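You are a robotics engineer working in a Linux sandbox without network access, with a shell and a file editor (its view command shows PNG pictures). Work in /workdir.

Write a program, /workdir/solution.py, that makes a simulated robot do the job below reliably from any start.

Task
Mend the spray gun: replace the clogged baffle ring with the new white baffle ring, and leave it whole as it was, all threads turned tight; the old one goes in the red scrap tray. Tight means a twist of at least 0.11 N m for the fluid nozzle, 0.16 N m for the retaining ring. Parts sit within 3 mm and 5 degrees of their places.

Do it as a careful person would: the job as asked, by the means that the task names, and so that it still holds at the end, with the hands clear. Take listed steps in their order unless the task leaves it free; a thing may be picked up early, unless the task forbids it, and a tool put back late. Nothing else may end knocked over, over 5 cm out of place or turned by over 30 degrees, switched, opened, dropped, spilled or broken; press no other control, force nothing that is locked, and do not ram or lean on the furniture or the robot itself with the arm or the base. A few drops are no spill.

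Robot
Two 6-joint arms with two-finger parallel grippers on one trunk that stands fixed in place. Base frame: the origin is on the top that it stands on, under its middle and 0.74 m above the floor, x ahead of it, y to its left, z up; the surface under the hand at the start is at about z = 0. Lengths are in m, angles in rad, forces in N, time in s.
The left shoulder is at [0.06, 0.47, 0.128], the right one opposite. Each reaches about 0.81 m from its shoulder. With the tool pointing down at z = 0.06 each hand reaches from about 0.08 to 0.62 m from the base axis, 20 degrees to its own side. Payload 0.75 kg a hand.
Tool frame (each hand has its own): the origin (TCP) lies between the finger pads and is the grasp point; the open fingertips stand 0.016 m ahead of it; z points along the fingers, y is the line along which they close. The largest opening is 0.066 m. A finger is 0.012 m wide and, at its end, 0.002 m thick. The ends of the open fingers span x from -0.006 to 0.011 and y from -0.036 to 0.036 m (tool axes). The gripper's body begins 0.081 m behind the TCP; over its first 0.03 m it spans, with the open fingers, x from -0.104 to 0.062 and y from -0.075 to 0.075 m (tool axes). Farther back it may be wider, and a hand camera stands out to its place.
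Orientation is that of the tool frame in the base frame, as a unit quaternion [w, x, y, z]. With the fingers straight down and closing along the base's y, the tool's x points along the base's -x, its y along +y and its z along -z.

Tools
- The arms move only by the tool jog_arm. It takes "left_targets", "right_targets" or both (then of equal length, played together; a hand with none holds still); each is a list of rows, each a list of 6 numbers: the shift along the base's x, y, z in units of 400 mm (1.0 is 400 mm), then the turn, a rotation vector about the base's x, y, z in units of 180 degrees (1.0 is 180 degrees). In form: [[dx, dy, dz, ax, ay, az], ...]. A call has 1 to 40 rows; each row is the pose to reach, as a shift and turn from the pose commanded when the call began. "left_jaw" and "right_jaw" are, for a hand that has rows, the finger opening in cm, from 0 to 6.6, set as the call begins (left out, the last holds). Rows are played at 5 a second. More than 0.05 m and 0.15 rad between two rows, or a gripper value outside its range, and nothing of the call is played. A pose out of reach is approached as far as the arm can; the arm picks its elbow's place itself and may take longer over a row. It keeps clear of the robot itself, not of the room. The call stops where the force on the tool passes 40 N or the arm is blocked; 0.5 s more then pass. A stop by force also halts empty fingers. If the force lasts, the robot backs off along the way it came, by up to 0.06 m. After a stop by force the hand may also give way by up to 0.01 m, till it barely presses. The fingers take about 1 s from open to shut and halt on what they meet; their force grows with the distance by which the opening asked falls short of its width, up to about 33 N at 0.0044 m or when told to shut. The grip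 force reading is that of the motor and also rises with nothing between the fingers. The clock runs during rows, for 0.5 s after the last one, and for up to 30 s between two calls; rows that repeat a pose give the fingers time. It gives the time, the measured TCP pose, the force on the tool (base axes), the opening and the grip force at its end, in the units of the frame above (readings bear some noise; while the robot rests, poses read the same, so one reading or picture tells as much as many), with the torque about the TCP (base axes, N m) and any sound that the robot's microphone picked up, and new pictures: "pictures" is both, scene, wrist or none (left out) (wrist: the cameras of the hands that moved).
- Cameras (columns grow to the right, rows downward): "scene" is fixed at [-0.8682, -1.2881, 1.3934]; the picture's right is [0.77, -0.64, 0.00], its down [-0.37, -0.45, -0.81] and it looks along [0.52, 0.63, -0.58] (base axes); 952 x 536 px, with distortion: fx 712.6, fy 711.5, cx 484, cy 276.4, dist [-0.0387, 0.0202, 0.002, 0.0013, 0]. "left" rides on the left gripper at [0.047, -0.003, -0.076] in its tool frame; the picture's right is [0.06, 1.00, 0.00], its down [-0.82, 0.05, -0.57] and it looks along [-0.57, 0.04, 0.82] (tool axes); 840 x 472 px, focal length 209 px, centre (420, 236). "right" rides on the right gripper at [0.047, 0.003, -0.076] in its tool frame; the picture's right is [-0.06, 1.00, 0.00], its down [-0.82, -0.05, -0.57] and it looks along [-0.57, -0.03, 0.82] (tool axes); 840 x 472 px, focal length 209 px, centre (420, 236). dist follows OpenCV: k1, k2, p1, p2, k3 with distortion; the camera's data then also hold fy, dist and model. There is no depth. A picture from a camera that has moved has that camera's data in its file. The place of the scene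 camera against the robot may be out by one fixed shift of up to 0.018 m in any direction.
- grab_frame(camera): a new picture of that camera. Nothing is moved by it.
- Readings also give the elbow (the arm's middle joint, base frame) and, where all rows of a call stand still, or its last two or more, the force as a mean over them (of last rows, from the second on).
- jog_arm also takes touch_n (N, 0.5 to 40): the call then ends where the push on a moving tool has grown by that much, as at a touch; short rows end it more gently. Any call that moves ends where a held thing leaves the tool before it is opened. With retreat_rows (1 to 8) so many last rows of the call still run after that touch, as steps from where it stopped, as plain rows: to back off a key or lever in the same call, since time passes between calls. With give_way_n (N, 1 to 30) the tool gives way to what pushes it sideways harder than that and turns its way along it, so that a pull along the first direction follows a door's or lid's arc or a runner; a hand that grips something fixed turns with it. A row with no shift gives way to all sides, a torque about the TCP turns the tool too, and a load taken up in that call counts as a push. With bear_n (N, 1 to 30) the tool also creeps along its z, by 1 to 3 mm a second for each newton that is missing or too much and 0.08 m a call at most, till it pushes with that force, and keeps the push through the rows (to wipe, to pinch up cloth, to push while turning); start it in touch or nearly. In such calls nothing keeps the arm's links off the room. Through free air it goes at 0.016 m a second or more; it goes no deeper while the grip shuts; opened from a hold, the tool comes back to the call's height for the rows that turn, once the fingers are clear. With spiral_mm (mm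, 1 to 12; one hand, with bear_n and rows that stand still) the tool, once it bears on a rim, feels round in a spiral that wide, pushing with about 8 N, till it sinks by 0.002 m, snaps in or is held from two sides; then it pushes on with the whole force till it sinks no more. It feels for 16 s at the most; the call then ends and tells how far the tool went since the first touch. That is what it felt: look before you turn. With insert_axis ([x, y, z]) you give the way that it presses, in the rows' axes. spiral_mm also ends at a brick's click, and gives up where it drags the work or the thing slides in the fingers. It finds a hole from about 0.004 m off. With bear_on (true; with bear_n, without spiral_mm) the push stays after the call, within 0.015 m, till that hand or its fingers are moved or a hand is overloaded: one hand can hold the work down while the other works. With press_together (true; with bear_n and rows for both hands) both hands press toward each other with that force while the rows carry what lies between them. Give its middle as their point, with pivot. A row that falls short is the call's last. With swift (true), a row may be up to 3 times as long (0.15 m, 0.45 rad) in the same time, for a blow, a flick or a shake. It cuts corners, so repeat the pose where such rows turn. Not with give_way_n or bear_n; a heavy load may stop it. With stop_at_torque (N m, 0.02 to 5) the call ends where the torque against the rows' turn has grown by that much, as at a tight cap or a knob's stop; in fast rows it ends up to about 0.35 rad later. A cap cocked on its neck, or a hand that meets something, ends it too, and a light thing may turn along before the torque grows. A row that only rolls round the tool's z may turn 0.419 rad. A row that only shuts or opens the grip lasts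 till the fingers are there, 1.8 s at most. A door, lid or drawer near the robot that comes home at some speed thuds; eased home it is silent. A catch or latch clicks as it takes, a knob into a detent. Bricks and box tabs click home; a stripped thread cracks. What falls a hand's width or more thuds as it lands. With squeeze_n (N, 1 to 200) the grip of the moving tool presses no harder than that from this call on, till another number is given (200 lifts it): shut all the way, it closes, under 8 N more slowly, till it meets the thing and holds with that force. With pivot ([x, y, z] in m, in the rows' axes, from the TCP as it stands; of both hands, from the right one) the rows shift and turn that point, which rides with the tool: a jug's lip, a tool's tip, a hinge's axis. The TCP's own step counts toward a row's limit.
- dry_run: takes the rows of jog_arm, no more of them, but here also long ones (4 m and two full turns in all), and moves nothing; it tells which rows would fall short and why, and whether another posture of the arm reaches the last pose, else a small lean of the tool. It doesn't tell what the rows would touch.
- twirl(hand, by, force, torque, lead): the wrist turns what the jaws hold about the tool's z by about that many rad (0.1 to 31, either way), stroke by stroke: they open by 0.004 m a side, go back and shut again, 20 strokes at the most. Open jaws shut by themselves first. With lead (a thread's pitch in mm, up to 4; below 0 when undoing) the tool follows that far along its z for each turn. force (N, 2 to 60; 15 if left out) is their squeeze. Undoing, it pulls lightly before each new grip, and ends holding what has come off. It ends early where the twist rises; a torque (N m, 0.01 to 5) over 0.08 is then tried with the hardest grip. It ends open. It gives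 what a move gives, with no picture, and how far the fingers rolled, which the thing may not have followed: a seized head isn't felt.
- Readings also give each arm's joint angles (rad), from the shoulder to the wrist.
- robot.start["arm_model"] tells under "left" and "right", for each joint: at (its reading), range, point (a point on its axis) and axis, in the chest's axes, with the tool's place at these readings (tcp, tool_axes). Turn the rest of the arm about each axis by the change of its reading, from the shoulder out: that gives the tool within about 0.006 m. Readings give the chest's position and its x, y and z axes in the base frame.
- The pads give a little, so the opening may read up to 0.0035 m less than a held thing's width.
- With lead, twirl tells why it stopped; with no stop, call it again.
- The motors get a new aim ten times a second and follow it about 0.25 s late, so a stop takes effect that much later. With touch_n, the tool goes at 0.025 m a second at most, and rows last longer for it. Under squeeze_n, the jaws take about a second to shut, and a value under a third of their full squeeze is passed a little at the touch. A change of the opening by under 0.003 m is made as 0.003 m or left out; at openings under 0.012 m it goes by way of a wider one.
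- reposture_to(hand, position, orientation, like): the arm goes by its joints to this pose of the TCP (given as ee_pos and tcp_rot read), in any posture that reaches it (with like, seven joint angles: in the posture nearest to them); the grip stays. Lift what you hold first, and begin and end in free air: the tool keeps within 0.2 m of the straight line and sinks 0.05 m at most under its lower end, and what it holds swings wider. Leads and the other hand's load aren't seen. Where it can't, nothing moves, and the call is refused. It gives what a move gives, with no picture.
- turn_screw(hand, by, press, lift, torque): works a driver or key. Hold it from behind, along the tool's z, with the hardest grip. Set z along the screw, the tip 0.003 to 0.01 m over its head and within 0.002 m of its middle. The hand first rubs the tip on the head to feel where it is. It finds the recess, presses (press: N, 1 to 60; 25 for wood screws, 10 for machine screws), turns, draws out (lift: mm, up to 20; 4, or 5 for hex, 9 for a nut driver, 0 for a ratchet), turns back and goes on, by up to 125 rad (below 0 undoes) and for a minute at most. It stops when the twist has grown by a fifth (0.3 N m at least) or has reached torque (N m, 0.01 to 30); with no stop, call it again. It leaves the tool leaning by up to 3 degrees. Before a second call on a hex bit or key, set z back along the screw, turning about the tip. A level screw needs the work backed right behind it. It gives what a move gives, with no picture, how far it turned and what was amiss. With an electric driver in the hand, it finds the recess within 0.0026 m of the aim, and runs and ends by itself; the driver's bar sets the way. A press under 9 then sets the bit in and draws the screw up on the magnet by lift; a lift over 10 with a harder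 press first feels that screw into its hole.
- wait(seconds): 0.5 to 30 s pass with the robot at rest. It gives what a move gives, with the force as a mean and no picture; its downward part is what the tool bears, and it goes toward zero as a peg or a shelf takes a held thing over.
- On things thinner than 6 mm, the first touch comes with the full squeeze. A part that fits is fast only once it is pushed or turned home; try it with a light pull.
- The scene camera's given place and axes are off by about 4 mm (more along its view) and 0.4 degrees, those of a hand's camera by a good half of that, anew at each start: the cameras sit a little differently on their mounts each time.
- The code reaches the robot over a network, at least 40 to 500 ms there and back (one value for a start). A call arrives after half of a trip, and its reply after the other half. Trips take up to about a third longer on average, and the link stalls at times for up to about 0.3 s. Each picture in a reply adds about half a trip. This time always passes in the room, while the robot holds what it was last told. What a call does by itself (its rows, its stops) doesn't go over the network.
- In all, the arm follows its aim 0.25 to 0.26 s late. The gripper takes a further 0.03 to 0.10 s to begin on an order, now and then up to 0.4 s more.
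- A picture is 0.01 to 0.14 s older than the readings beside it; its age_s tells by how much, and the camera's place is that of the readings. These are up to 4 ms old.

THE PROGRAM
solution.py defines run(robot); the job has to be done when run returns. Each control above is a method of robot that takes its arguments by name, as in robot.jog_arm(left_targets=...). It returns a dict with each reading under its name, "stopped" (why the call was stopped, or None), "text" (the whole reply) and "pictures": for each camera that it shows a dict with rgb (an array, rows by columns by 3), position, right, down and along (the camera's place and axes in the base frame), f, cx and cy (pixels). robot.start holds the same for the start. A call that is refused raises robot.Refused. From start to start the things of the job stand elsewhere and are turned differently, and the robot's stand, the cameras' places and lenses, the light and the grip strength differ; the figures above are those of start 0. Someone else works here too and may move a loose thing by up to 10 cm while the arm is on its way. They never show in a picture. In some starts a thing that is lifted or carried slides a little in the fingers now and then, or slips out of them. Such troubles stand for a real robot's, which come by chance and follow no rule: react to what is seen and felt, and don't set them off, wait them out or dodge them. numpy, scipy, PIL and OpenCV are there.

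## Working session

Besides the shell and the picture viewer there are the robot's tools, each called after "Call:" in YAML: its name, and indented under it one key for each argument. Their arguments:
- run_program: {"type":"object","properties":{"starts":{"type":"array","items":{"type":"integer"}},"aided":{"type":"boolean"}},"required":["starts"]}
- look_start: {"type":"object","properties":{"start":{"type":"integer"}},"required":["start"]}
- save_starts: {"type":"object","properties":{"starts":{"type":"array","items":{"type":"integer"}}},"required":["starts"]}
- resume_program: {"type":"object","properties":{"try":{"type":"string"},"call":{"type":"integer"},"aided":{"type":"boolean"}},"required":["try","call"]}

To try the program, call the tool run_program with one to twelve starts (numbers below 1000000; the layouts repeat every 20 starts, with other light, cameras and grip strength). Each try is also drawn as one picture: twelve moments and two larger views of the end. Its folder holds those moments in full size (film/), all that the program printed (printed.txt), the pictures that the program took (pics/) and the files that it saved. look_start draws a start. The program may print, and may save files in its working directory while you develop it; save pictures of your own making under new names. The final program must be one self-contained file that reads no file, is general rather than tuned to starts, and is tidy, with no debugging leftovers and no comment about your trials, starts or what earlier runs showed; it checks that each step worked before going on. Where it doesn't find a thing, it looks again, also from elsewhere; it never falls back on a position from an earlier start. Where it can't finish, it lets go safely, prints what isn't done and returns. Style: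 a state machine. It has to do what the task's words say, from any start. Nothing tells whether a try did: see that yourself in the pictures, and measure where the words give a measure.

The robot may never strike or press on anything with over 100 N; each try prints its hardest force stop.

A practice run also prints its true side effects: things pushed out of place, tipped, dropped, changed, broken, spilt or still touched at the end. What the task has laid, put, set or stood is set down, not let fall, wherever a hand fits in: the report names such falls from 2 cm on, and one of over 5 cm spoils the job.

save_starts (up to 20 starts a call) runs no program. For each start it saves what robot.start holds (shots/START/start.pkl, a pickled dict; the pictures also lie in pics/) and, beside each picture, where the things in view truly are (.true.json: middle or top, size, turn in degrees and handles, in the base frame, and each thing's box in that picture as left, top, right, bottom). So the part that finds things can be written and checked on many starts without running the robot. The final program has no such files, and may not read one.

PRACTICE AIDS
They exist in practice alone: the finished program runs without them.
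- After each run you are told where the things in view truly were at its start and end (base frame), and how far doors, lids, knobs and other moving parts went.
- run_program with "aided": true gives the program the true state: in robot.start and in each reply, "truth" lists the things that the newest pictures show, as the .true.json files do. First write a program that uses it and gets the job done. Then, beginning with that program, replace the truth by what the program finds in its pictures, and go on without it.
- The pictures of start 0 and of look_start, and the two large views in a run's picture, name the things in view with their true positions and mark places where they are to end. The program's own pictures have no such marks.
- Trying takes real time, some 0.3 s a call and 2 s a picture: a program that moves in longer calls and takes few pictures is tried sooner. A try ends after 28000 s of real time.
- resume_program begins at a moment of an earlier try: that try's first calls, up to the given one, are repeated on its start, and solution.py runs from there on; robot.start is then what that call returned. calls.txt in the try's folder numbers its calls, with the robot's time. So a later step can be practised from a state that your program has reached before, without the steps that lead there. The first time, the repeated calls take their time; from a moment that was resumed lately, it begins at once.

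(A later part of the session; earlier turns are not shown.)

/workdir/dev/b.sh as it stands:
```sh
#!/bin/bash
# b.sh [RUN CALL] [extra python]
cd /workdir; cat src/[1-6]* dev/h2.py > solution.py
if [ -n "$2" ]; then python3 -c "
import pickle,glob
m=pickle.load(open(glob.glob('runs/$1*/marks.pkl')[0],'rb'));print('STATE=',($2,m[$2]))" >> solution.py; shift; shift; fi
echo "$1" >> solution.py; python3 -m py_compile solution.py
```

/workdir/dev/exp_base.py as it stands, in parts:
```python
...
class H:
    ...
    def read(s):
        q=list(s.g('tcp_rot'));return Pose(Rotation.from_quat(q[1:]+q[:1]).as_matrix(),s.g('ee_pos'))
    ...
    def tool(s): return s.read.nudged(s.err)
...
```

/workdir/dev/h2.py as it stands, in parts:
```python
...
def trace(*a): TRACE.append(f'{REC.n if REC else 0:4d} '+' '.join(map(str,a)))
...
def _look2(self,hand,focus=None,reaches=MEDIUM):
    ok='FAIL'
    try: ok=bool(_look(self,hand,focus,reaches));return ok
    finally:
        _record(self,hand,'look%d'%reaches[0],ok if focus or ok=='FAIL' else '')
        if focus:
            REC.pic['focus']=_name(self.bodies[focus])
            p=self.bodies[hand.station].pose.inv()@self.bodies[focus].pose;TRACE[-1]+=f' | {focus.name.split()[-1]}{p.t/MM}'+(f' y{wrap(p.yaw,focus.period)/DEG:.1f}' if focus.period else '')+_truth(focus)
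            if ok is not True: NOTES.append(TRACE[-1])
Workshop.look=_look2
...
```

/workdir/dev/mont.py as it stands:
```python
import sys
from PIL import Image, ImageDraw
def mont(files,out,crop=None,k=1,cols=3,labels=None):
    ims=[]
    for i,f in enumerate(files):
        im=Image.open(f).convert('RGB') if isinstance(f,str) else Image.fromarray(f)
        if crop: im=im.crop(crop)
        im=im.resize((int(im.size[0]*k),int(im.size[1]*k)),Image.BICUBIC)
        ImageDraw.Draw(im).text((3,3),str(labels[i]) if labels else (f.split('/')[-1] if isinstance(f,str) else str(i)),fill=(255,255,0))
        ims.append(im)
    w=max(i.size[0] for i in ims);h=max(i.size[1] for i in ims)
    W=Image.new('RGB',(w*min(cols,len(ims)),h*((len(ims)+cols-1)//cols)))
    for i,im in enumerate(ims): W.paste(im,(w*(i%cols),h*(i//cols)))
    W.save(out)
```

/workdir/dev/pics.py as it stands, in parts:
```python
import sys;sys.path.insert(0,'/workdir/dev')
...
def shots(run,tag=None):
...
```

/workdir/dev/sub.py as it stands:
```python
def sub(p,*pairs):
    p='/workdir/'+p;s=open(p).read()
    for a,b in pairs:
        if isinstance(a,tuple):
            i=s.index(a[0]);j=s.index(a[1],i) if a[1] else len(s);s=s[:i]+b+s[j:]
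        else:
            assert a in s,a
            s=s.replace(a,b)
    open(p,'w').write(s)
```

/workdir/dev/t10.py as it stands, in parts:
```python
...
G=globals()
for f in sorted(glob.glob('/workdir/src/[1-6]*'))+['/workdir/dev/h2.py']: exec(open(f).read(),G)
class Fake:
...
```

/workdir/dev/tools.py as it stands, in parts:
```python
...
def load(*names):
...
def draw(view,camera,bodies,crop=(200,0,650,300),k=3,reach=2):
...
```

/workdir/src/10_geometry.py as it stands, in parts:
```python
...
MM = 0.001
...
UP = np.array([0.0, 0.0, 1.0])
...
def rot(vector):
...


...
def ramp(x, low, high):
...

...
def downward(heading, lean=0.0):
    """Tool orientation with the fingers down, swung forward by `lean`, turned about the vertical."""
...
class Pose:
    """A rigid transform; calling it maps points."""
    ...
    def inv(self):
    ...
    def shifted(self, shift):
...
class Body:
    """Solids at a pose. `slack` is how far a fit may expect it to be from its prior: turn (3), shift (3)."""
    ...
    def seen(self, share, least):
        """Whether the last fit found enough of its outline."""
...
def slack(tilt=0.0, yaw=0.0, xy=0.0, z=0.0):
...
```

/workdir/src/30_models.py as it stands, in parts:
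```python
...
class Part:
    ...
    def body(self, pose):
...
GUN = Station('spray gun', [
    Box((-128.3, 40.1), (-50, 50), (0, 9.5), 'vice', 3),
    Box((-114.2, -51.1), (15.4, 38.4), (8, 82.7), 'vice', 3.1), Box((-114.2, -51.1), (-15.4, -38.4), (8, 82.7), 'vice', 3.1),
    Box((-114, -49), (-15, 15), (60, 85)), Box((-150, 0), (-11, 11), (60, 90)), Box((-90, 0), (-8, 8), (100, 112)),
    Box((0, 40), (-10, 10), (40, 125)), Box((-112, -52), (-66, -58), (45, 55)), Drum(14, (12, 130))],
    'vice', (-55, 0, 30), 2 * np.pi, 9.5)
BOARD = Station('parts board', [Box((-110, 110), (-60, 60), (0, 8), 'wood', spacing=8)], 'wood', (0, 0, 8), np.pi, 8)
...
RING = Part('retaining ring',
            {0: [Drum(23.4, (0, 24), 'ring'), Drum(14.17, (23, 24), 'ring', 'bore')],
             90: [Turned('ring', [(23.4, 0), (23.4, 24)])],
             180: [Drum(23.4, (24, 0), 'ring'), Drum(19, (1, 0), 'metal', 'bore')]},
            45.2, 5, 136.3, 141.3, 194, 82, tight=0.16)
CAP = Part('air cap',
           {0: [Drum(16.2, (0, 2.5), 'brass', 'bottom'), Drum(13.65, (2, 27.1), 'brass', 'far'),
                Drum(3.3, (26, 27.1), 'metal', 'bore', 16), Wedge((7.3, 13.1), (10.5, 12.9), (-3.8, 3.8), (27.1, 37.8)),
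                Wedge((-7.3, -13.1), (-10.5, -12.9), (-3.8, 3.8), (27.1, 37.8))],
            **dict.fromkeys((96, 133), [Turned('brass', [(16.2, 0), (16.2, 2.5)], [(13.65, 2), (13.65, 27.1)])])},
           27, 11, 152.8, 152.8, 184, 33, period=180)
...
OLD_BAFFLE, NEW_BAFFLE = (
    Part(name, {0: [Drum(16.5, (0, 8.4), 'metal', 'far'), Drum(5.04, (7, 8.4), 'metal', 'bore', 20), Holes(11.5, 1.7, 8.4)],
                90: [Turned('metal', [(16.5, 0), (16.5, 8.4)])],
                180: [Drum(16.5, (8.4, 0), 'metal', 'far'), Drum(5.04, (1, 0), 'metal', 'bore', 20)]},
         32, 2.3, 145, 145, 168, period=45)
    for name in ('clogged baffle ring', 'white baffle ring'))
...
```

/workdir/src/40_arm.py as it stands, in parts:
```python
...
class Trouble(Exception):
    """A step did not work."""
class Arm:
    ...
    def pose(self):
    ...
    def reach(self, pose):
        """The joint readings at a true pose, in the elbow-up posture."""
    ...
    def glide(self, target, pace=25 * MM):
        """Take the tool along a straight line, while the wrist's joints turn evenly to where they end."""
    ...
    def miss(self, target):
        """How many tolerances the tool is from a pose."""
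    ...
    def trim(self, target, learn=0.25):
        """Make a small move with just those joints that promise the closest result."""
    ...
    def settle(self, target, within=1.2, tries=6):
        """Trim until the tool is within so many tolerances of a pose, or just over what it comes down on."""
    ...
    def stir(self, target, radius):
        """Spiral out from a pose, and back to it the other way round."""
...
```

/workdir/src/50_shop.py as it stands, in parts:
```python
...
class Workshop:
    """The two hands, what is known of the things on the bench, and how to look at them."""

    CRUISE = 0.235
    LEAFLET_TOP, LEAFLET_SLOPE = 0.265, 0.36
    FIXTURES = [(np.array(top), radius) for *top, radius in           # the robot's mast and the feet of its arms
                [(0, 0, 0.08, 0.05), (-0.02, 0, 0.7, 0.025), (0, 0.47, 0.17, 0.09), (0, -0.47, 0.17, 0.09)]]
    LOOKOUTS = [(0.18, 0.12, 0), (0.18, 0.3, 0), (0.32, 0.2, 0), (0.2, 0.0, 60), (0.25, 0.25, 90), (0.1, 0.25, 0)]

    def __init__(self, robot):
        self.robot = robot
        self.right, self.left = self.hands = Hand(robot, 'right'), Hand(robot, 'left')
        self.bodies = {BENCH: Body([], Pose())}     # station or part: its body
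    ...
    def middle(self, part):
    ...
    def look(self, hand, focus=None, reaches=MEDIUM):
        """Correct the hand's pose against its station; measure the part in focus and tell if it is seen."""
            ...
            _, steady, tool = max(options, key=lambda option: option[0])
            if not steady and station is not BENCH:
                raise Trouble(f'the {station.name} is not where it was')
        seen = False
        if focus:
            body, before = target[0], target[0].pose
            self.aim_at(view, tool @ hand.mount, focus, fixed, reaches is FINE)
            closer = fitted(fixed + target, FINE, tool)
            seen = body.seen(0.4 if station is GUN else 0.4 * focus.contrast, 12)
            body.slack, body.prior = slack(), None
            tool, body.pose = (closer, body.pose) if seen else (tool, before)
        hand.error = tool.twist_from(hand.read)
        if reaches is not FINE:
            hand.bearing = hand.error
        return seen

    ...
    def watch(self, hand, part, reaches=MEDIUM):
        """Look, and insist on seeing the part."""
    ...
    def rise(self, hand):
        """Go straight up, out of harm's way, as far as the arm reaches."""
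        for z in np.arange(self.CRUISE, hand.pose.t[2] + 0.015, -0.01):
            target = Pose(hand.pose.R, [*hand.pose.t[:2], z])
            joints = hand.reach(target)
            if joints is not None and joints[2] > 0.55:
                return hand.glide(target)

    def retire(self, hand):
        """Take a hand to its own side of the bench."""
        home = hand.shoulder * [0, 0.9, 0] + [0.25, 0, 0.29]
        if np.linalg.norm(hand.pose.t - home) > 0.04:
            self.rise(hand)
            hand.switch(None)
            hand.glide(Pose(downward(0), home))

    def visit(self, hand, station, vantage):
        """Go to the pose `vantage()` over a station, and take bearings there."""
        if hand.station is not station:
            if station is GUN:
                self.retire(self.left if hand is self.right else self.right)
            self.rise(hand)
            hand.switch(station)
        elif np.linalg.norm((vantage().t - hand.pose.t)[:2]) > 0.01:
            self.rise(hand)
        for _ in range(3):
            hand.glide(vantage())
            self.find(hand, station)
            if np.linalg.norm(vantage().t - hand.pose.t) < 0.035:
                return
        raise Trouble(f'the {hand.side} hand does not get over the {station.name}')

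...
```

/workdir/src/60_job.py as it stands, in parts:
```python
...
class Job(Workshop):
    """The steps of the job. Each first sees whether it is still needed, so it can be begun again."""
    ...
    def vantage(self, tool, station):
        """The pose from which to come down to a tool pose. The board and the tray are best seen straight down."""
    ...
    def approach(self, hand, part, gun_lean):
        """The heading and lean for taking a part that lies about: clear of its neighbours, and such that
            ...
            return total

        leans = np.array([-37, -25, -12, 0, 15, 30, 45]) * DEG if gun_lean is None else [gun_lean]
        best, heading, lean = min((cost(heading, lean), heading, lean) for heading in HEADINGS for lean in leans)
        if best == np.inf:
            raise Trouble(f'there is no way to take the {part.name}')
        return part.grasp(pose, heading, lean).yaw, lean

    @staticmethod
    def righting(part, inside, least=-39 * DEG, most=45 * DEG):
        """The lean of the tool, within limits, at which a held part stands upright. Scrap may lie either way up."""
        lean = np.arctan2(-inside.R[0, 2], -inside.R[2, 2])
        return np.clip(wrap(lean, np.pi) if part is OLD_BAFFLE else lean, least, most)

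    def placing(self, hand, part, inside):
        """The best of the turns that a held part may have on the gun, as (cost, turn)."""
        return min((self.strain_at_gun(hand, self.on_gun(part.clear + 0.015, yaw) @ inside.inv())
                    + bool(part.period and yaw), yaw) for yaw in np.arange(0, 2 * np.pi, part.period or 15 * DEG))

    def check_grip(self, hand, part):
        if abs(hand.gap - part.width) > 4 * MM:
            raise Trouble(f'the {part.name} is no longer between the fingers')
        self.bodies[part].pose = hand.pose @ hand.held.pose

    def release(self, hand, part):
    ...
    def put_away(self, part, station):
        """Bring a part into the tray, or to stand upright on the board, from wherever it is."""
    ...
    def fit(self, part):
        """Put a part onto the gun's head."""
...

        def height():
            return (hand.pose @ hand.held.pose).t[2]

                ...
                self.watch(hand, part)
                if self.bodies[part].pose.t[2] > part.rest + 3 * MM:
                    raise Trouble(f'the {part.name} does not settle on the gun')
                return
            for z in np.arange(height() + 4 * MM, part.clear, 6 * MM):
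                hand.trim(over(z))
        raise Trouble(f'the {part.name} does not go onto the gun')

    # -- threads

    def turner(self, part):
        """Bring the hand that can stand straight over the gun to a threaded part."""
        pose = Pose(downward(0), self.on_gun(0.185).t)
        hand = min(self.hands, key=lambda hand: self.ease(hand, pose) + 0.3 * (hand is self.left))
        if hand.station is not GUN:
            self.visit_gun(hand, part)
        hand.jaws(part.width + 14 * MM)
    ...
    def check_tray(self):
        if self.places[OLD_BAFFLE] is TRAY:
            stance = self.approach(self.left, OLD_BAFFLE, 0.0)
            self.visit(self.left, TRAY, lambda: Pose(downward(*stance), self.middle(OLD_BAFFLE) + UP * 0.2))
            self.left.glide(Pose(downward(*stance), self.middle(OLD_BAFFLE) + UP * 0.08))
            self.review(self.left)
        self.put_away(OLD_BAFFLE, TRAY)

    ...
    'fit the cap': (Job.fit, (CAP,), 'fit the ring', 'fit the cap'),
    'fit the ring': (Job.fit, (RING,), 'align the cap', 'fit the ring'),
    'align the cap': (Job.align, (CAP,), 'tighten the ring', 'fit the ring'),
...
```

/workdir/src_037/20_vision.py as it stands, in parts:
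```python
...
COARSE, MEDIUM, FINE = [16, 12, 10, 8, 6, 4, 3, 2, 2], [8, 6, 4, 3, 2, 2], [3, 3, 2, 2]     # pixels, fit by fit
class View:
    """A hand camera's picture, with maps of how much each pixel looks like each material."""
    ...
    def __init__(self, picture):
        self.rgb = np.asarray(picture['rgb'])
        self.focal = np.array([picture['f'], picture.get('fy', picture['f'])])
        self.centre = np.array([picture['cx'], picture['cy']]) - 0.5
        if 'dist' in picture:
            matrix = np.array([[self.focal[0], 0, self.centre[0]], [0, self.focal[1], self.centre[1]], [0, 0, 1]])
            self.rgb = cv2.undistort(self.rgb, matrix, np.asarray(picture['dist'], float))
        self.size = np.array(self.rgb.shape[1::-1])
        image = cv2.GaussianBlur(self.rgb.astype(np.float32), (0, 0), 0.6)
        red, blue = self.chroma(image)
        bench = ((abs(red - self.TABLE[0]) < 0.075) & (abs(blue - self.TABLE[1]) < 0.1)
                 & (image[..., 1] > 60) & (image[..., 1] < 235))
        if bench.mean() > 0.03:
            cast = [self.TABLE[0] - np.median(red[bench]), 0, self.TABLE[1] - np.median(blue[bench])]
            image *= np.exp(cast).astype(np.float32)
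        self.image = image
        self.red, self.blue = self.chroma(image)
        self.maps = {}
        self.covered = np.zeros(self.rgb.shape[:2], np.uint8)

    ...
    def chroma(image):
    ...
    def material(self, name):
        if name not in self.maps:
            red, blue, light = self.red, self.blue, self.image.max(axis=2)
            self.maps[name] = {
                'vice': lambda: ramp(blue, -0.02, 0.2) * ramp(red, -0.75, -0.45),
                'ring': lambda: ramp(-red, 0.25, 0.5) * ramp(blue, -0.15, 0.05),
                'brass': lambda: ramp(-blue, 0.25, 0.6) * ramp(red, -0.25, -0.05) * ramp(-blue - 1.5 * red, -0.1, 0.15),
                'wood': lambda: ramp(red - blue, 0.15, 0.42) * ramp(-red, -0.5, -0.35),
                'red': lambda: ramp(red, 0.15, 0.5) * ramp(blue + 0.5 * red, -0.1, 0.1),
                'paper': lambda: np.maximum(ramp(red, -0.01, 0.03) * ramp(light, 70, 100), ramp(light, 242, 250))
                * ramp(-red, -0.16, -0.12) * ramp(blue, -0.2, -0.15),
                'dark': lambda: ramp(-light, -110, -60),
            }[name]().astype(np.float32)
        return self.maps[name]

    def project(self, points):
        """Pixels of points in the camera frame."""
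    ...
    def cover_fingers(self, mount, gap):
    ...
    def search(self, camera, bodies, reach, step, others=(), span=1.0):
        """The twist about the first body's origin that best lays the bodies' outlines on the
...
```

View /workdir/v/a.png

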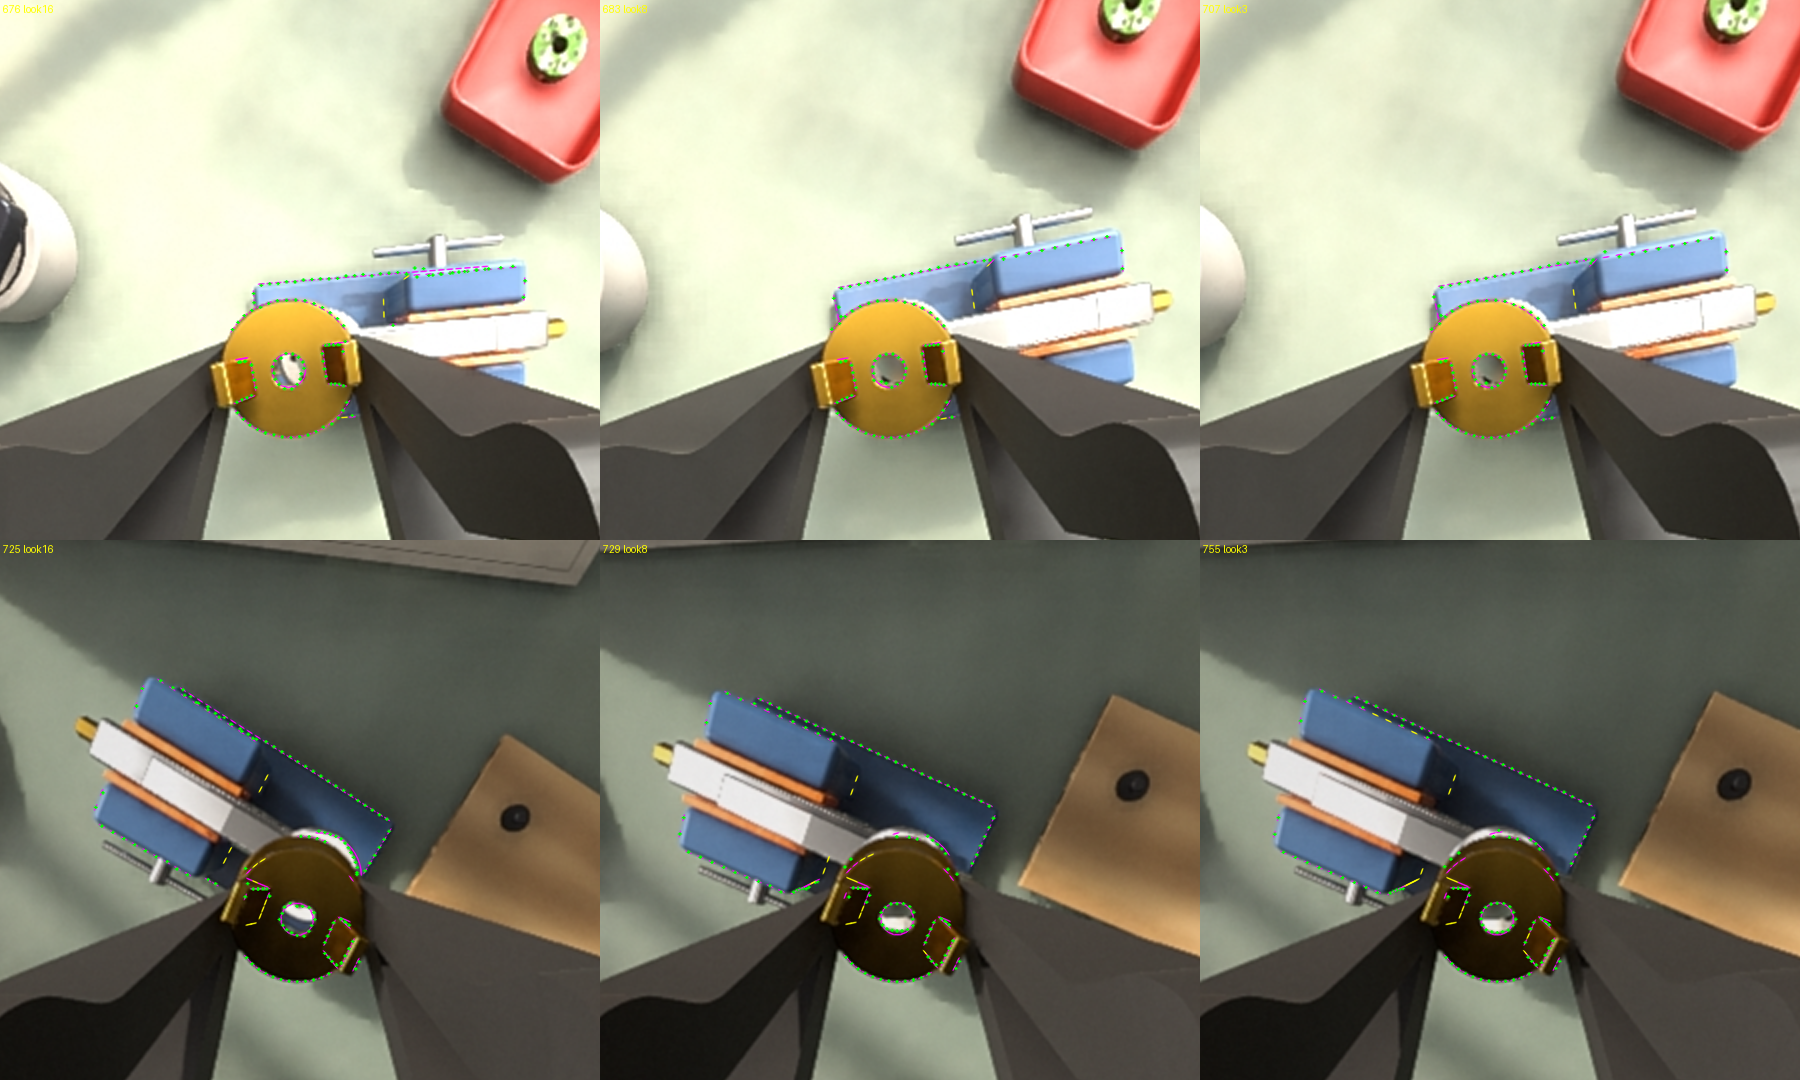

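```bash
cd /workdir; cat > dev/st.py <<'E'
# st.py RUN... : per-run statistics from traces
import sys,glob,re,pickle,numpy as np
for pat in sys.argv[1:]:
  for r in sorted(glob.glob(f'/workdir/runs/{pat}*')):
    T=open(r+'/trace.txt').read().split('\n');marks=[(int(l[:5]),l[8:]) for l in T if l[5:7]=='==']
    L=pickle.load(open(r+'/log.pkl','rb'));end=L[-1]['n']
    dur={}
    for (n,s),(m,_) in zip(marks,marks[1:]+[(end,'')]): dur[s]=dur.get(s,0)+m-n
    stirs={};st=''
    low={}
    for l in T:
        if l[5:7]=='==': st=l[8:]
        if l[5:9]=='stir': stirs[st]=stirs.get(st,0)+1
        for k,a,b in re.findall(r'([A-Z]{3})(\d+)/(\d+)',l):
            if int(b)>30 and ('| '+{'RIN':'ring','CAP':'cap','NOZ':'nozzle','OLD':'ring','NEW':'ring'}.get(k,'#') in l or k in('GUN','BOA','TRA')): low.setdefault(k,[]).append(int(a)/int(b))
    print(r.split('/')[-1],end,'fit',[(dur.get('fit the '+k,0),stirs.get('fit the '+k,0)) for k in('new baffle','nozzle','cap','ring')],'tight',[dur.get('tighten the '+k) for k in('nozzle','ring')],' '.join(f'{k}{min(v)*100:.0f}' for k,v in sorted(low.items())))
E
python3 dev/st.py 031 038; python3 - <<'E'
import pickle
L=pickle.load(open('/workdir/runs/038_start15/log.pkl','rb'));o=None
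for d in L[730:975]:
    for t in d.get('truth') or []:
        if t['name']=='brass air cap' and (t['tilt'],t['centre'])!=o: o=(t['tilt'],t['centre']);print(d['n'],o,end='; ')
E
```

```text
031_start1 937 fit [(55, 2), (39, 1), (91, 10), (59, 2)] tight [198, 201] BOA92 CAP87 GUN62 NEW99 NOZ57 OLD88 RIN57 TRA90
031_start10 336 fit [(0, 0), (0, 0), (0, 0), (0, 0)] tight [None, None] BOA91 CAP83 GUN63 NEW99 NOZ64 OLD85 RIN57
031_start11 961 fit [(67, 3), (53, 2), (51, 0), (79, 3)] tight [204, 200] BOA81 CAP82 GUN61 NEW100 NOZ55 OLD76 RIN59 TRA76
031_start15 83 fit [(0, 0), (0, 0), (0, 0), (0, 0)] tight [None, None] BOA90 GUN45 NEW100 RIN75
031_start3 1007 fit [(43, 0), (54, 0), (74, 3), (83, 3)] tight [201, 208] BOA93 CAP75 GUN58 NEW97 NOZ46 OLD65 RIN52 TRA90
031_start5 947 fit [(55, 2), (36, 0), (56, 1), (89, 3)] tight [189, 213] BOA91 CAP81 GUN54 NEW98 NOZ47 OLD62 RIN43 TRA90
031_start6 262 fit [(0, 0), (0, 0), (0, 0), (0, 0)] tight [None, None] BOA84 CAP73 GUN52 NOZ62 RIN51
031_start8 979 fit [(58, 1), (54, 0), (67, 0), (71, 2)] tight [202, 214] BOA89 CAP78 GUN52 NEW99 NOZ41 OLD57 RIN47 TRA78
038_start0 1162 fit [(61, 0), (113, 0), (61, 0), (92, 6)] tight [193, 304] BOA87 CAP74 GUN49 NEW93 NOZ26 OLD90 RIN48 TRA88
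038_start10 983 fit [(65, 0), (48, 0), (57, 0), (88, 1)] tight [195, 215] BOA90 CAP83 GUN62 NEW98 NOZ59 OLD84 RIN53 TRA84
038_start12 1023 fit [(44, 0), (56, 0), (55, 1), (92, 1)] tight [225, 238] BOA80 CAP85 GUN59 NEW94 NOZ50 OLD92 RIN54 TRA90
038_start15 1228 fit [(49, 0), (97, 12), (84, 4), (493, 21)] tight [198, None] BOA60 CAP68 GUN47 NEW97 NOZ47 OLD95 RIN64 TRA88
038_start6 1333 fit [(67, 6), (46, 0), (313, 21), (72, 0)] tight [226, 243] BOA75 CAP59 GUN48 NEW89 NOZ48 OLD79 RIN57 TRA90
038_start7 1021 fit [(58, 1), (45, 1), (69, 2), (83, 2)] tight [217, 213] BOA61 CAP83 GUN54 NEW99 NOZ50 OLD72 RIN55 TRA74
730 (10, [0.226, 0.055, 0.177]); 732 (10, [0.226, 0.055, 0.175]); 784 (11, [0.226, 0.055, 0.175]); 788 (11, [0.225, 0.055, 0.175]); 791 (11, [0.224, 0.055, 0.175]); 794 (12, [0.224, 0.055, 0.175]); 796 (11, [0.224, 0.055, 0.175]); 837 (9, [0.224, 0.055, 0.175]); 839 (9, [0.224, 0.056, 0.176]); 841 (10, [0.224, 0.055, 0.175]); 843 (11, [0.224, 0.055, 0.175]); 845 (11, [0.223, 0.055, 0.175]); 847 (11, [0.223, 0.056, 0.175]); 850 (12, [0.223, 0.056, 0.175]); 851 (11, [0.223, 0.056, 0.175]); 857 (12, [0.223, 0.056, 0.175]); 858 (11, [0.223, 0.056, 0.175]); 862 (10, [0.223, 0.056, 0.175]); 876 (10, [0.223, 0.057, 0.175]); 878 (8, [0.224, 0.057, 0.176]); 880 (7, [0.224, 0.057, 0.176]); 886 (8, [0.224, 0.057, 0.175]); 888 (10, [0.223, 0.056, 0.175]); 890 (11, [0.223, 0.056, 0.175]); 898 (12, [0.223, 0.056, 0.175]); 899 (11, [0.223, 0.056, 0.175]); 906 (12, [0.223, 0.056, 0.175]); 908 (11, [0.223, 0.056, 0.175]); 911 (10, [0.223, 0.056, 0.175]); 914 (9, [0.224, 0.056, 0.176]); 916 (8, [0.224, 0.057, 0.176]); 931 (7, [0.224, 0.057, 0.176]); 935 (6, [0.224, 0.057, 0.176]); 943 (9, [0.224, 0.057, 0.176]); 945 (9, [0.223, 0.057, 0.175]); 947 (11, [0.223, 0.056, 0.175]); 951 (10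, [0.223, 0.056, 0.175]); 955 (8, [0.224, 0.057, 0.175]); 957 (10, [0.223, 0.056, 0.175]); 959 (10, [0.223, 0.057, 0.175]); 963 (9, [0.224, 0.057, 0.175]); 965 (0, [0.225, 0.057, 0.172]); 973 (0, [0.257, 0.047, 0.172]); 
```

```bash
cd /workdir; cat > dev/low.py <<'E'
# low.py KEY LIMIT RUN... : worst pictures of a part in focus
import sys;sys.path.insert(0,'/workdir/dev')
from pics import *
import re
load('10','20','30')
key,word=sys.argv[1].split(':');part=eval({'RIN':'RING','NOZ':'NOZZLE','OLD':'OLD_BAFFLE','NEW':'NEW_BAFFLE'}.get(key,key));ims=[];lab=[]
for pat in sys.argv[3:]:
  for r in sorted(glob.glob(f'/workdir/runs/{pat}*')):
    c=[]
    for l in open(r+'/trace.txt'):
        m=re.search(key+r'(\d+)/(\d+)',l)
        if m and '| '+word in l and int(m[2])>30 and 'look' in l: c.append((int(m[1])/int(m[2]),int(l[:5])))
    c=[x for x in sorted(c)[:1] if x[0]<float(sys.argv[2])]
    for d,p in shots(r[9:]) if c else []:
        if d['n']==c[0][1]:
            v=View(p);W=Pose(*d['fit'][:2]);M=Pose(*d['fit'][2:]);v.cover_fingers(M,d['gap'])
            B=[eval(n).body(Pose(R,t)) for n,R,t in d['bodies'] if isinstance(eval(n),Part)]
            b=next(b for b in B if b.solids is part.solids);u=v.project((W@M).inv()(b.pose(part.middle))).astype(int);u=np.clip(u,75,[765,397])
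            ims.append(draw(v,W@M,B,crop=(u[0]-75,u[1]-75,u[0]+75,u[1]+75),k=3));lab.append(f'{r[14:]} {d["n"]} {c[0][0]:.2f}')
mont(ims,'/workdir/v/a.png',cols=4,labels=lab)
E
python3 dev/low.py RIN:ring 0.56 031 038; grep -n "def draw" -A22 dev/tools.py
```

```text
10:def draw(view,camera,bodies,crop=(200,0,650,300),k=3,reach=2):
11-    import cv2
12-    im=cv2.resize(view.rgb,None,fx=k,fy=k,interpolation=cv2.INTER_CUBIC)
13-    for body,colour,points,uv,n in view.outlines(camera,bodies):
14-        off,w=view.find_edges(uv,n,colour,reach)
15-        for i in range(len(uv)):
16-            a=(uv[i]+.5)*k-.5;t=np.array([-n[i,1],n[i,0]])*3
17-            cv2.line(im,tuple(((a-t)*16).astype(int)),tuple(((a+t)*16).astype(int)),(255,0,255) if w[i]>.2 else (255,255,0),1,cv2.LINE_AA,4)
18-            if w[i]>.2: cv2.circle(im,tuple(((a+off[i]*n[i]*k)*16).astype(int)),18,(0,255,0),-1,cv2.LINE_AA,4)
19-    return im[crop[1]*k:crop[3]*k,crop[0]*k:crop[2]*k]
20-def truth(s):
21-    things={}
22-    for c in ['scene','left','right']:
23-        for x in json.load(open(f'/workdir/shots/{s}/pics/000_{c}.true.json'))['things']:
24-            if 'size' in x: things[x['name']]=x
25-    return things
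```

View /workdir/v/a.png

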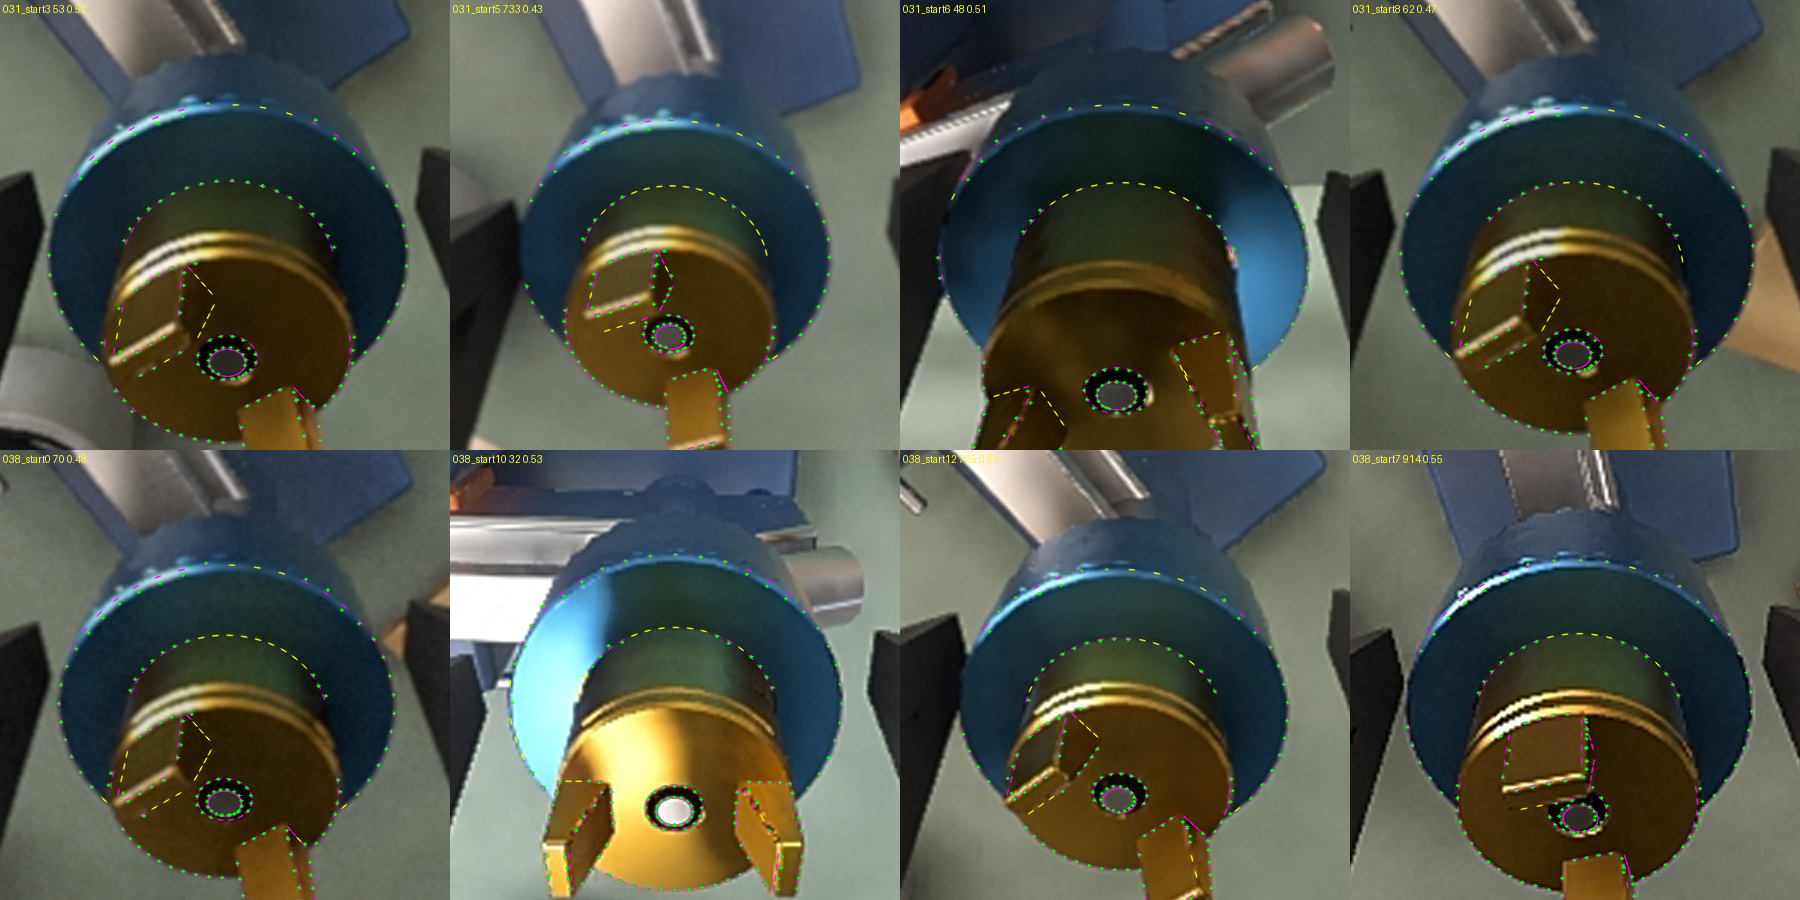

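```bash
cd /workdir; python3 - <<'E'
import sys;sys.path.insert(0,'dev')
from sub import sub
sub('src/20_vision.py',
("""                'ring': lambda: ramp(-red, 0.25, 0.5) * ramp(blue, -0.15, 0.05),
""","""                'ring': lambda: np.maximum(ramp(-red, 0.25, 0.5) * ramp(blue, -0.15, 0.05), self.glare),
"""),
("""        red, blue = self.chroma(image)
        bench =""","""        self.glare = ramp(image[..., 2], 235, 250) * ramp(image[..., 2] - image[..., 0], 10, 30)     # washed-out blue
        red, blue = self.chroma(image)
        bench ="""))
sub('src/50_shop.py',
("    CRUISE = 0.235\n","    CRUISE = 0.24\n"),
("seen = body.seen(0.4 if station is GUN else 0.4 * focus.contrast, 12)","seen = body.seen(0.3 if station is GUN else 0.4 * focus.contrast, 12)"),
("for z in np.arange(self.CRUISE, hand.pose.t[2] + 0.015, -0.01):","for z in np.arange(self.CRUISE, hand.pose.t[2] + 0.005, -0.005):"),
('''    def retire(self, hand):''','''    @staticmethod
    def travel(hand, pose):
        """Go to a pose without sinking before the hand is over it."""
        over = Pose(pose.R, [*pose.t[:2], hand.pose.t[2]])
        if over.t[2] > pose.t[2] and np.linalg.norm(over.t - hand.pose.t) > 0.04 and hand.reach(over) is not None:
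            hand.glide(over)
        hand.glide(pose)

    def retire(self, hand):'''),
("            hand.glide(vantage())\n","            self.travel(hand, vantage())\n"),
)
sub('src/60_job.py',
("            stance = self.approach(self.left, OLD_BAFFLE, 0.0)\n","            R = downward(self.approach(self.left, OLD_BAFFLE, None)[0])\n"),
("Pose(downward(*stance), self.middle(OLD_BAFFLE) + UP * 0.2)","Pose(R, self.middle(OLD_BAFFLE) + UP * 0.2)"),
("Pose(downward(*stance), self.middle(OLD_BAFFLE) + UP * 0.08)","Pose(R, self.middle(OLD_BAFFLE) + UP * 0.08)"),
(("        def height():\n","    # -- threads"),
'''        def beside(z):
            """From here the held part does not hide the head."""
            return over(z).shifted(rot(UP * over(z).yaw) @ [0.03, 0, 0])

        def height():
            return (hand.pose @ hand.held.pose).t[2]

        self.visit(hand, GUN, lambda: beside(part.clear + 0.02))
        self.check_grip(hand, part)
        self.look(hand, reaches=COARSE)
        for _ in range(3):
            hand.settle(beside(part.clear + 8 * MM), 3)
            self.look(hand)
            hand.settle(over(part.clear + 8 * MM), 4)
            for _ in range(4):
                self.look(hand, reaches=FINE)
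                if hand.miss(over(part.clear)) < 1.6:
                    break
                hand.settle(over(part.clear))
            self.check_grip(hand, part)
            if hand.slid:
                raise Trouble(f'the {part.name} has slid in the fingers')
            catches = 0
            while height() > part.rest + MM and catches < (4 if height() > part.guided else 1):
                before = height()
                hand.trim(over(max(before - 4 * MM, part.rest - 2 * MM)), learn=0)
                self.look(hand, reaches=FINE)
                if height() > max(before - 1.5 * MM, part.rest + 1.5 * MM):
                    hand.stir(over(height() - 2 * MM), (1 + 0.5 * catches) * MM)
                    self.look(hand, reaches=FINE)
                catches = catches + 1 if height() > before - 1.5 * MM else 0
            if height() < part.guided:
                self.release(hand, part)
                self.watch(hand, part)
                if self.bodies[part].pose.t[2] > part.rest + 3 * MM:
                    raise Trouble(f'the {part.name} does not settle on the gun')
                return
            for z in np.arange(height() + 4 * MM, part.clear + 0.014, 6 * MM):
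                hand.trim(over(z))
        if part is RING:                # a cap that sits askew keeps it off
            self.put_away(RING, BOARD)
            self.put_away(CAP, BOARD)
        raise Trouble(f'the {part.name} does not go onto the gun')

'''),
("    'fit the ring': (Job.fit, (RING,), 'align the cap', 'fit the ring'),","    'fit the ring': (Job.fit, (RING,), 'align the cap', 'fit the cap'),"),
)
sub('dev/h2.py',("            if ok is not True: NOTES.append(TRACE[-1])","            if ok is not True and self.bodies[focus].edges>25: NOTES.append(TRACE[-1])"))
E
cat > dev/gl.py <<'E'
import sys;sys.path.insert(0,'/workdir/dev')
from pics import *
load('10','20','30')
for pat in sys.argv[1:]:
  for r in sorted(glob.glob(f'/workdir/runs/{pat}*')):
    out=[]
    for d,p in shots(r[9:])[::3]:
        if 'fit' not in d: continue
        W=Pose(*d['fit'][:2]);M=Pose(*d['fit'][2:])
        B=[eval(n).body(Pose(R,t)) for n,R,t in d['bodies'] if isinstance(eval(n),Part)]
        if d['held']: B.append(Body(eval(d['held'][0]).solids,W@Pose(*d['held'][1:])))
        b=next((b for b in B if b.solids is RING.solids),None)
        if not b or np.linalg.norm(b.pose.t-W.t)>.07: continue
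        s=[]
        for g in(0,1):
            v=View(p);v.glare*=g;v.cover_fingers(M,d['gap']);v.fit(W,M,slack(),B,[2]);s.append(b.support/(b.edges+1))
        out.append(s)
    out=np.array(out);print(r[14:],len(out),'min',out.min(0).round(2),'mean',out.mean(0).round(2),'worst change',(out[:,1]-out[:,0]).min().round(2))
E
python3 dev/gl.py 038_start15 038_start10 038_start7 038_start12
```

```text
038_start15 64 min [0.  0.1] mean [0.5 0.6] worst change -0.01
038_start10 25 min [0.5 0.5] mean [0.7 0.8] worst change -0.0
038_start7 25 min [0.5 0.5] mean [0.7 0.7] worst change 0.0
038_start12 24 min [0.6 0.6] mean [0.8 0.8] worst change -0.0
```

```bash
cd /workdir; python3 - <<'E'
import sys;sys.path.insert(0,'dev')
from sub import sub
sub('src/60_job.py',
("""            return over(z).shifted(rot(UP * over(z).yaw) @ [0.03, 0, 0])
""","""            tool = over(z)
            return tool.shifted(rot(UP * tool.yaw) @ [max(0, 0.015 + 0.06 * tool.R[2, 0]), 0, 0])
"""))
E
dev/b.sh 'TROUBLES=5'
```

```text
(no output)
```

Call:
run_program:
  starts: [6,15,13,14]
  aided: true

```text
start 6: the program ran to its end; ended at 2061 s after 1103 calls; force stops 0; side effects: none; picture: runs/039_start6/film.png
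truly, at the start (base frame, m): spray gun vice middle [0.27, 0.071, 0.083], turned -104.0 degrees; white baffle ring middle [0.322, -0.11, 0.019], turned -104.0 degrees; brass air cap middle [0.264, 0.016, 0.173], turned -104.0 degrees; fluid nozzle middle [0.264, 0.016, 0.167], turned -104.0 degrees; retaining ring middle [0.264, 0.016, 0.149], turned -104.0 degrees; red scrap tray inside top [0.264, 0.339, 0.004], turned -72.0 degrees; spray gun leaflet middle [0.517, 0.127, 0.133], turned -81.0 degrees; gun parts board middle [0.285, -0.178, 0.011], turned -104.0 degrees; red scrap tray middle [0.264, 0.339, 0.014], turned -72.0 degrees
truly, at the end (base frame, m): spray gun vice middle [0.268, 0.072, 0.083], turned -106.0 degrees; brass air cap middle [0.26, 0.017, 0.172], turned 74.0 degrees; retaining ring middle [0.26, 0.017, 0.149], turned -75.0 degrees; clogged baffle ring middle [0.265, 0.339, 0.009], turned -75.0 degrees; red scrap tray inside top [0.264, 0.339, 0.004], turned -72.0 degrees; red scrap tray middle [0.264, 0.339, 0.014], turned -72.0 degrees; first print browser page middle [0.363, -0.642, 0.553], turned to -44.0 degrees (shut -55.0, open 55.0); gun parts board middle [0.285, -0.178, 0.011], turned -104.0 degrees; second print browser page middle [0.346, -0.707, 0.553], turned to -36.0 degrees (shut -55.0, open 55.0); spray gun leaflet middle [0.517, 0.127, 0.133], turned -81.0 degrees
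truly, parts that move: first print browser page turns from -55 (shut) to 55 (open) degrees: -44 at the start, -44 to -44 on the way, -44 at the end; second print browser page turns from -55 (shut) to 55 (open) degrees: -36 at the start, -36 to -36 on the way, -36 at the end
1103 The spray gun is mended.
END clear the hands 1103 cpu 62

start 15: the program ran to its end; ended at 1685 s after 1104 calls; force stops 0; side effects: none; picture: runs/039_start15/film.png
truly, at the start (base frame, m): spray gun vice middle [0.265, 0.096, 0.083], turned -142.0 degrees; white baffle ring middle [0.336, -0.159, 0.019], turned -93.0 degrees; brass air cap middle [0.226, 0.057, 0.173], turned -142.0 degrees; retaining ring middle [0.226, 0.057, 0.149], turned -142.0 degrees; red scrap tray inside top [0.253, 0.297, 0.004], turned -86.0 degrees; red scrap tray middle [0.253, 0.297, 0.014], turned -86.0 degrees; first print browser page middle [0.363, -0.692, 0.553], turned to -44.0 degrees (shut -55.0, open 55.0); second print browser page middle [0.346, -0.757, 0.553], turned to -36.0 degrees (shut -55.0, open 55.0); spray gun leaflet middle [0.562, 0.06, 0.133], turned -92.0 degrees; gun parts board middle [0.311, -0.232, 0.011], turned -93.0 degrees
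truly, at the end (base frame, m): spray gun vice middle [0.264, 0.097, 0.083], turned -143.0 degrees; brass air cap middle [0.224, 0.058, 0.172], turned -144.0 degrees; retaining ring middle [0.224, 0.059, 0.149], turned -95.0 degrees; clogged baffle ring middle [0.253, 0.297, 0.009], turned -82.0 degrees; red scrap tray inside top [0.253, 0.297, 0.004], turned -86.0 degrees; red scrap tray middle [0.253, 0.297, 0.014], turned -86.0 degrees; gun parts board middle [0.311, -0.233, 0.011], turned -93.0 degrees; first print browser page middle [0.363, -0.692, 0.553], turned to -44.0 degrees (shut -55.0, open 55.0); second print browser page middle [0.346, -0.757, 0.553], turned to -36.0 degrees (shut -55.0, open 55.0)
truly, parts that move: first print browser page turns from -55 (shut) to 55 (open) degrees: -44 at the start, -44 to -44 on the way, -44 at the end; second print browser page turns from -55 (shut) to 55 (open) degrees: -36 at the start, -36 to -36 on the way, -36 at the end
 787 MOVED retaining ring [0.306, -0.314, 0.02] -> [0.302, -0.251, 0.02] 28.0 27.0 tilt 0 since 786
 788 r look8 False rel[77.6  4.4 50.2] h45 BOA39/47 RIN0/96 | ring[81.9  0.7  7.7] true [ 302. -251.] z8 y27 t0
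 789 r look16 False rel[77.6  3.9 50. ] h45 BOA29/46 RIN0/96 | ring[81.9  0.7  7.7] true [ 302. -251.] z8 y27 t0
 789 TROUBLE fit the ring : the retaining ring is not where it was
 799 r spot retaining ring True [ 305.  -254.8   18. ] t0 a0 true [ 302. -251.] z8 y27 t0 rel[ 309.3 -320.1   91.9] h-0 RIN8/31
 804 r spot retaining ring True [ 307.5 -251.6   18. ] t0 a0 true [ 302. -251.] z8 y27 t0 rel[ 305.5 -256.    99.3] h90 RIN6/96
1104 The spray gun is mended.
END clear the hands 1104 cpu 67

start 13: the program ran to its end; ended at 1558 s after 1096 calls; force stops 0; side effects: none; picture: runs/039_start13/film.png
truly, at the start (base frame, m): spray gun vice middle [0.205, -0.025, 0.083], turned -102.0 degrees; white baffle ring middle [0.32, -0.22, 0.019], turned -90.0 degrees; brass air cap middle [0.2, -0.08, 0.173], turned -102.0 degrees; fluid nozzle middle [0.2, -0.08, 0.167], turned -102.0 degrees; retaining ring middle [0.2, -0.08, 0.149], turned -102.0 degrees; red scrap tray inside top [0.258, 0.225, 0.004], turned -113.0 degrees; gun parts board middle [0.3, -0.295, 0.011], turned -90.0 degrees; spray gun leaflet middle [0.524, -0.022, 0.133], turned -76.0 degrees; red scrap tray middle [0.258, 0.225, 0.014], turned -113.0 degrees
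truly, at the end (base frame, m): spray gun vice middle [0.205, -0.025, 0.083], turned -103.0 degrees; brass air cap middle [0.2, -0.08, 0.172], turned -104.0 degrees; retaining ring middle [0.2, -0.081, 0.149], turned 113.0 degrees; clogged baffle ring middle [0.26, 0.225, 0.009], turned -90.0 degrees; red scrap tray inside top [0.258, 0.225, 0.004], turned -113.0 degrees; gun parts board middle [0.3, -0.295, 0.011], turned -90.0 degrees; red scrap tray middle [0.258, 0.225, 0.014], turned -113.0 degrees; first print browser page middle [0.362, -0.742, 0.553], turned to -44.0 degrees (shut -55.0, open 55.0)
truly, parts that move: first print browser page turns from -55 (shut) to 55 (open) degrees: -44 at the start, -44 to -44 on the way, -44 at the end
 378 TROUBLE fit the nozzle : the right arm was stopped: stopped in row 6 (right hand): the held thing left the tool; the commanded pose is now the measured one
 389 r spot fluid nozzle True [ 280.5 -263.6   19.3] t119 a-102 true [ 278. -269.] z-2 y-70 t119 rel[ 298.4 -265.4   95.1] h-0 NOZ1/10
 394 r spot fluid nozzle True [ 282.1 -261.5   19.3] t119 a165 true [ 278. -269.] z-2 y-70 t119 rel[ 281.6 -263.5   99.2] h90 NOZ13/60
 399 r spot fluid nozzle True [ 280.3 -261.    19.3] t119 a162 true [ 278. -269.] z-2 y-70 t119 rel[ 282.4 -261.2   99.8] h180 NOZ19/59
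 783 TROUBLE fit the ring : the right arm was stopped: stopped in row 6 (right hand): the held thing left the tool; the commanded pose is now the measured one
 794 r spot retaining ring True [ 301.  -374.1   18. ] t0 a0 true [ 300. -377.] z8 y3 t0 rel[ 293.  -367.2   98.7] h0 RIN7/88
 799 r spot retaining ring True [ 300.8 -373.4   18. ] t0 a0 true [ 300. -377.] z8 y3 t0 rel[ 299.6 -374.2   98.7] h90 RIN1/84
1096 The spray gun is mended.
END clear the hands 1096 cpu 73

start 14: the program ran to its end; ended at 1676 s after 1097 calls; force stops 0; side effects: none; picture: runs/039_start14/film.png
truly, at the start (base frame, m): spray gun vice middle [0.229, -0.06, 0.083], turned -53.0 degrees; white baffle ring middle [0.32, -0.22, 0.019], turned -90.0 degrees; brass air cap middle [0.267, -0.1, 0.173], turned -53.0 degrees; fluid nozzle middle [0.267, -0.1, 0.167], turned -53.0 degrees; retaining ring middle [0.267, -0.1, 0.149], turned -53.0 degrees; red scrap tray inside top [0.279, 0.224, 0.004], turned -83.0 degrees; spray gun leaflet middle [0.517, -0.115, 0.133], turned -79.0 degrees; gun parts board middle [0.3, -0.295, 0.011], turned -90.0 degrees; red scrap tray middle [0.279, 0.224, 0.014], turned -83.0 degrees
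truly, at the end (base frame, m): spray gun vice middle [0.229, -0.061, 0.083], turned -53.0 degrees; brass air cap middle [0.267, -0.101, 0.172], turned -55.0 degrees; fluid nozzle middle [0.267, -0.101, 0.167], turned 18.0 degrees; retaining ring middle [0.267, -0.101, 0.149], turned 5.0 degrees; clogged baffle ring middle [0.279, 0.224, 0.009], turned -114.0 degrees; red scrap tray inside top [0.279, 0.224, 0.004], turned -83.0 degrees; gun parts board middle [0.3, -0.295, 0.011], turned -90.0 degrees; red scrap tray middle [0.279, 0.224, 0.014], turned -83.0 degrees; first print browser page middle [0.362, -0.742, 0.553], turned to -44.0 degrees (shut -55.0, open 55.0)
truly, parts that move: first print browser page turns from -55 (shut) to 55 (open) degrees: -44 at the start, -44 to -44 on the way, -44 at the end
 386 MOVED fluid nozzle [0.3, -0.274, 0.022] -> [0.274, -0.224, 0.022] 20.0 14.0 tilt 0 since 385
 387 r look16 False rel[-21.4   3.1  87. ] h59 BOA47/47 NOZ1/62 | nozzle[-19.9  -0.4   8. ] true [ 274. -224.] z8 y14 t0
 388 r look16 False rel[-21.4   3.1  87. ] h59 BOA47/47 NOZ0/61 | nozzle[-19.9  -0.4   8. ] true [ 274. -224.] z8 y14 t0
 388 TROUBLE fit the nozzle : the fluid nozzle is not where it was
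 398 r spot fluid nozzle True [ 269.2 -227.1   16. ] t0 a0 true [ 274. -224.] z8 y14 t0 rel[ 300.4 -275.6   97.2] h0 NOZ7/45
 403 r spot fluid nozzle True [ 274.5 -221.2   16. ] t0 a0 true [ 274. -224.] z8 y14 t0 rel[ 270.1 -224.1   99.3] h135 NOZ9/44
1097 The spray gun is mended.
END clear the hands 1097 cpu 65
```

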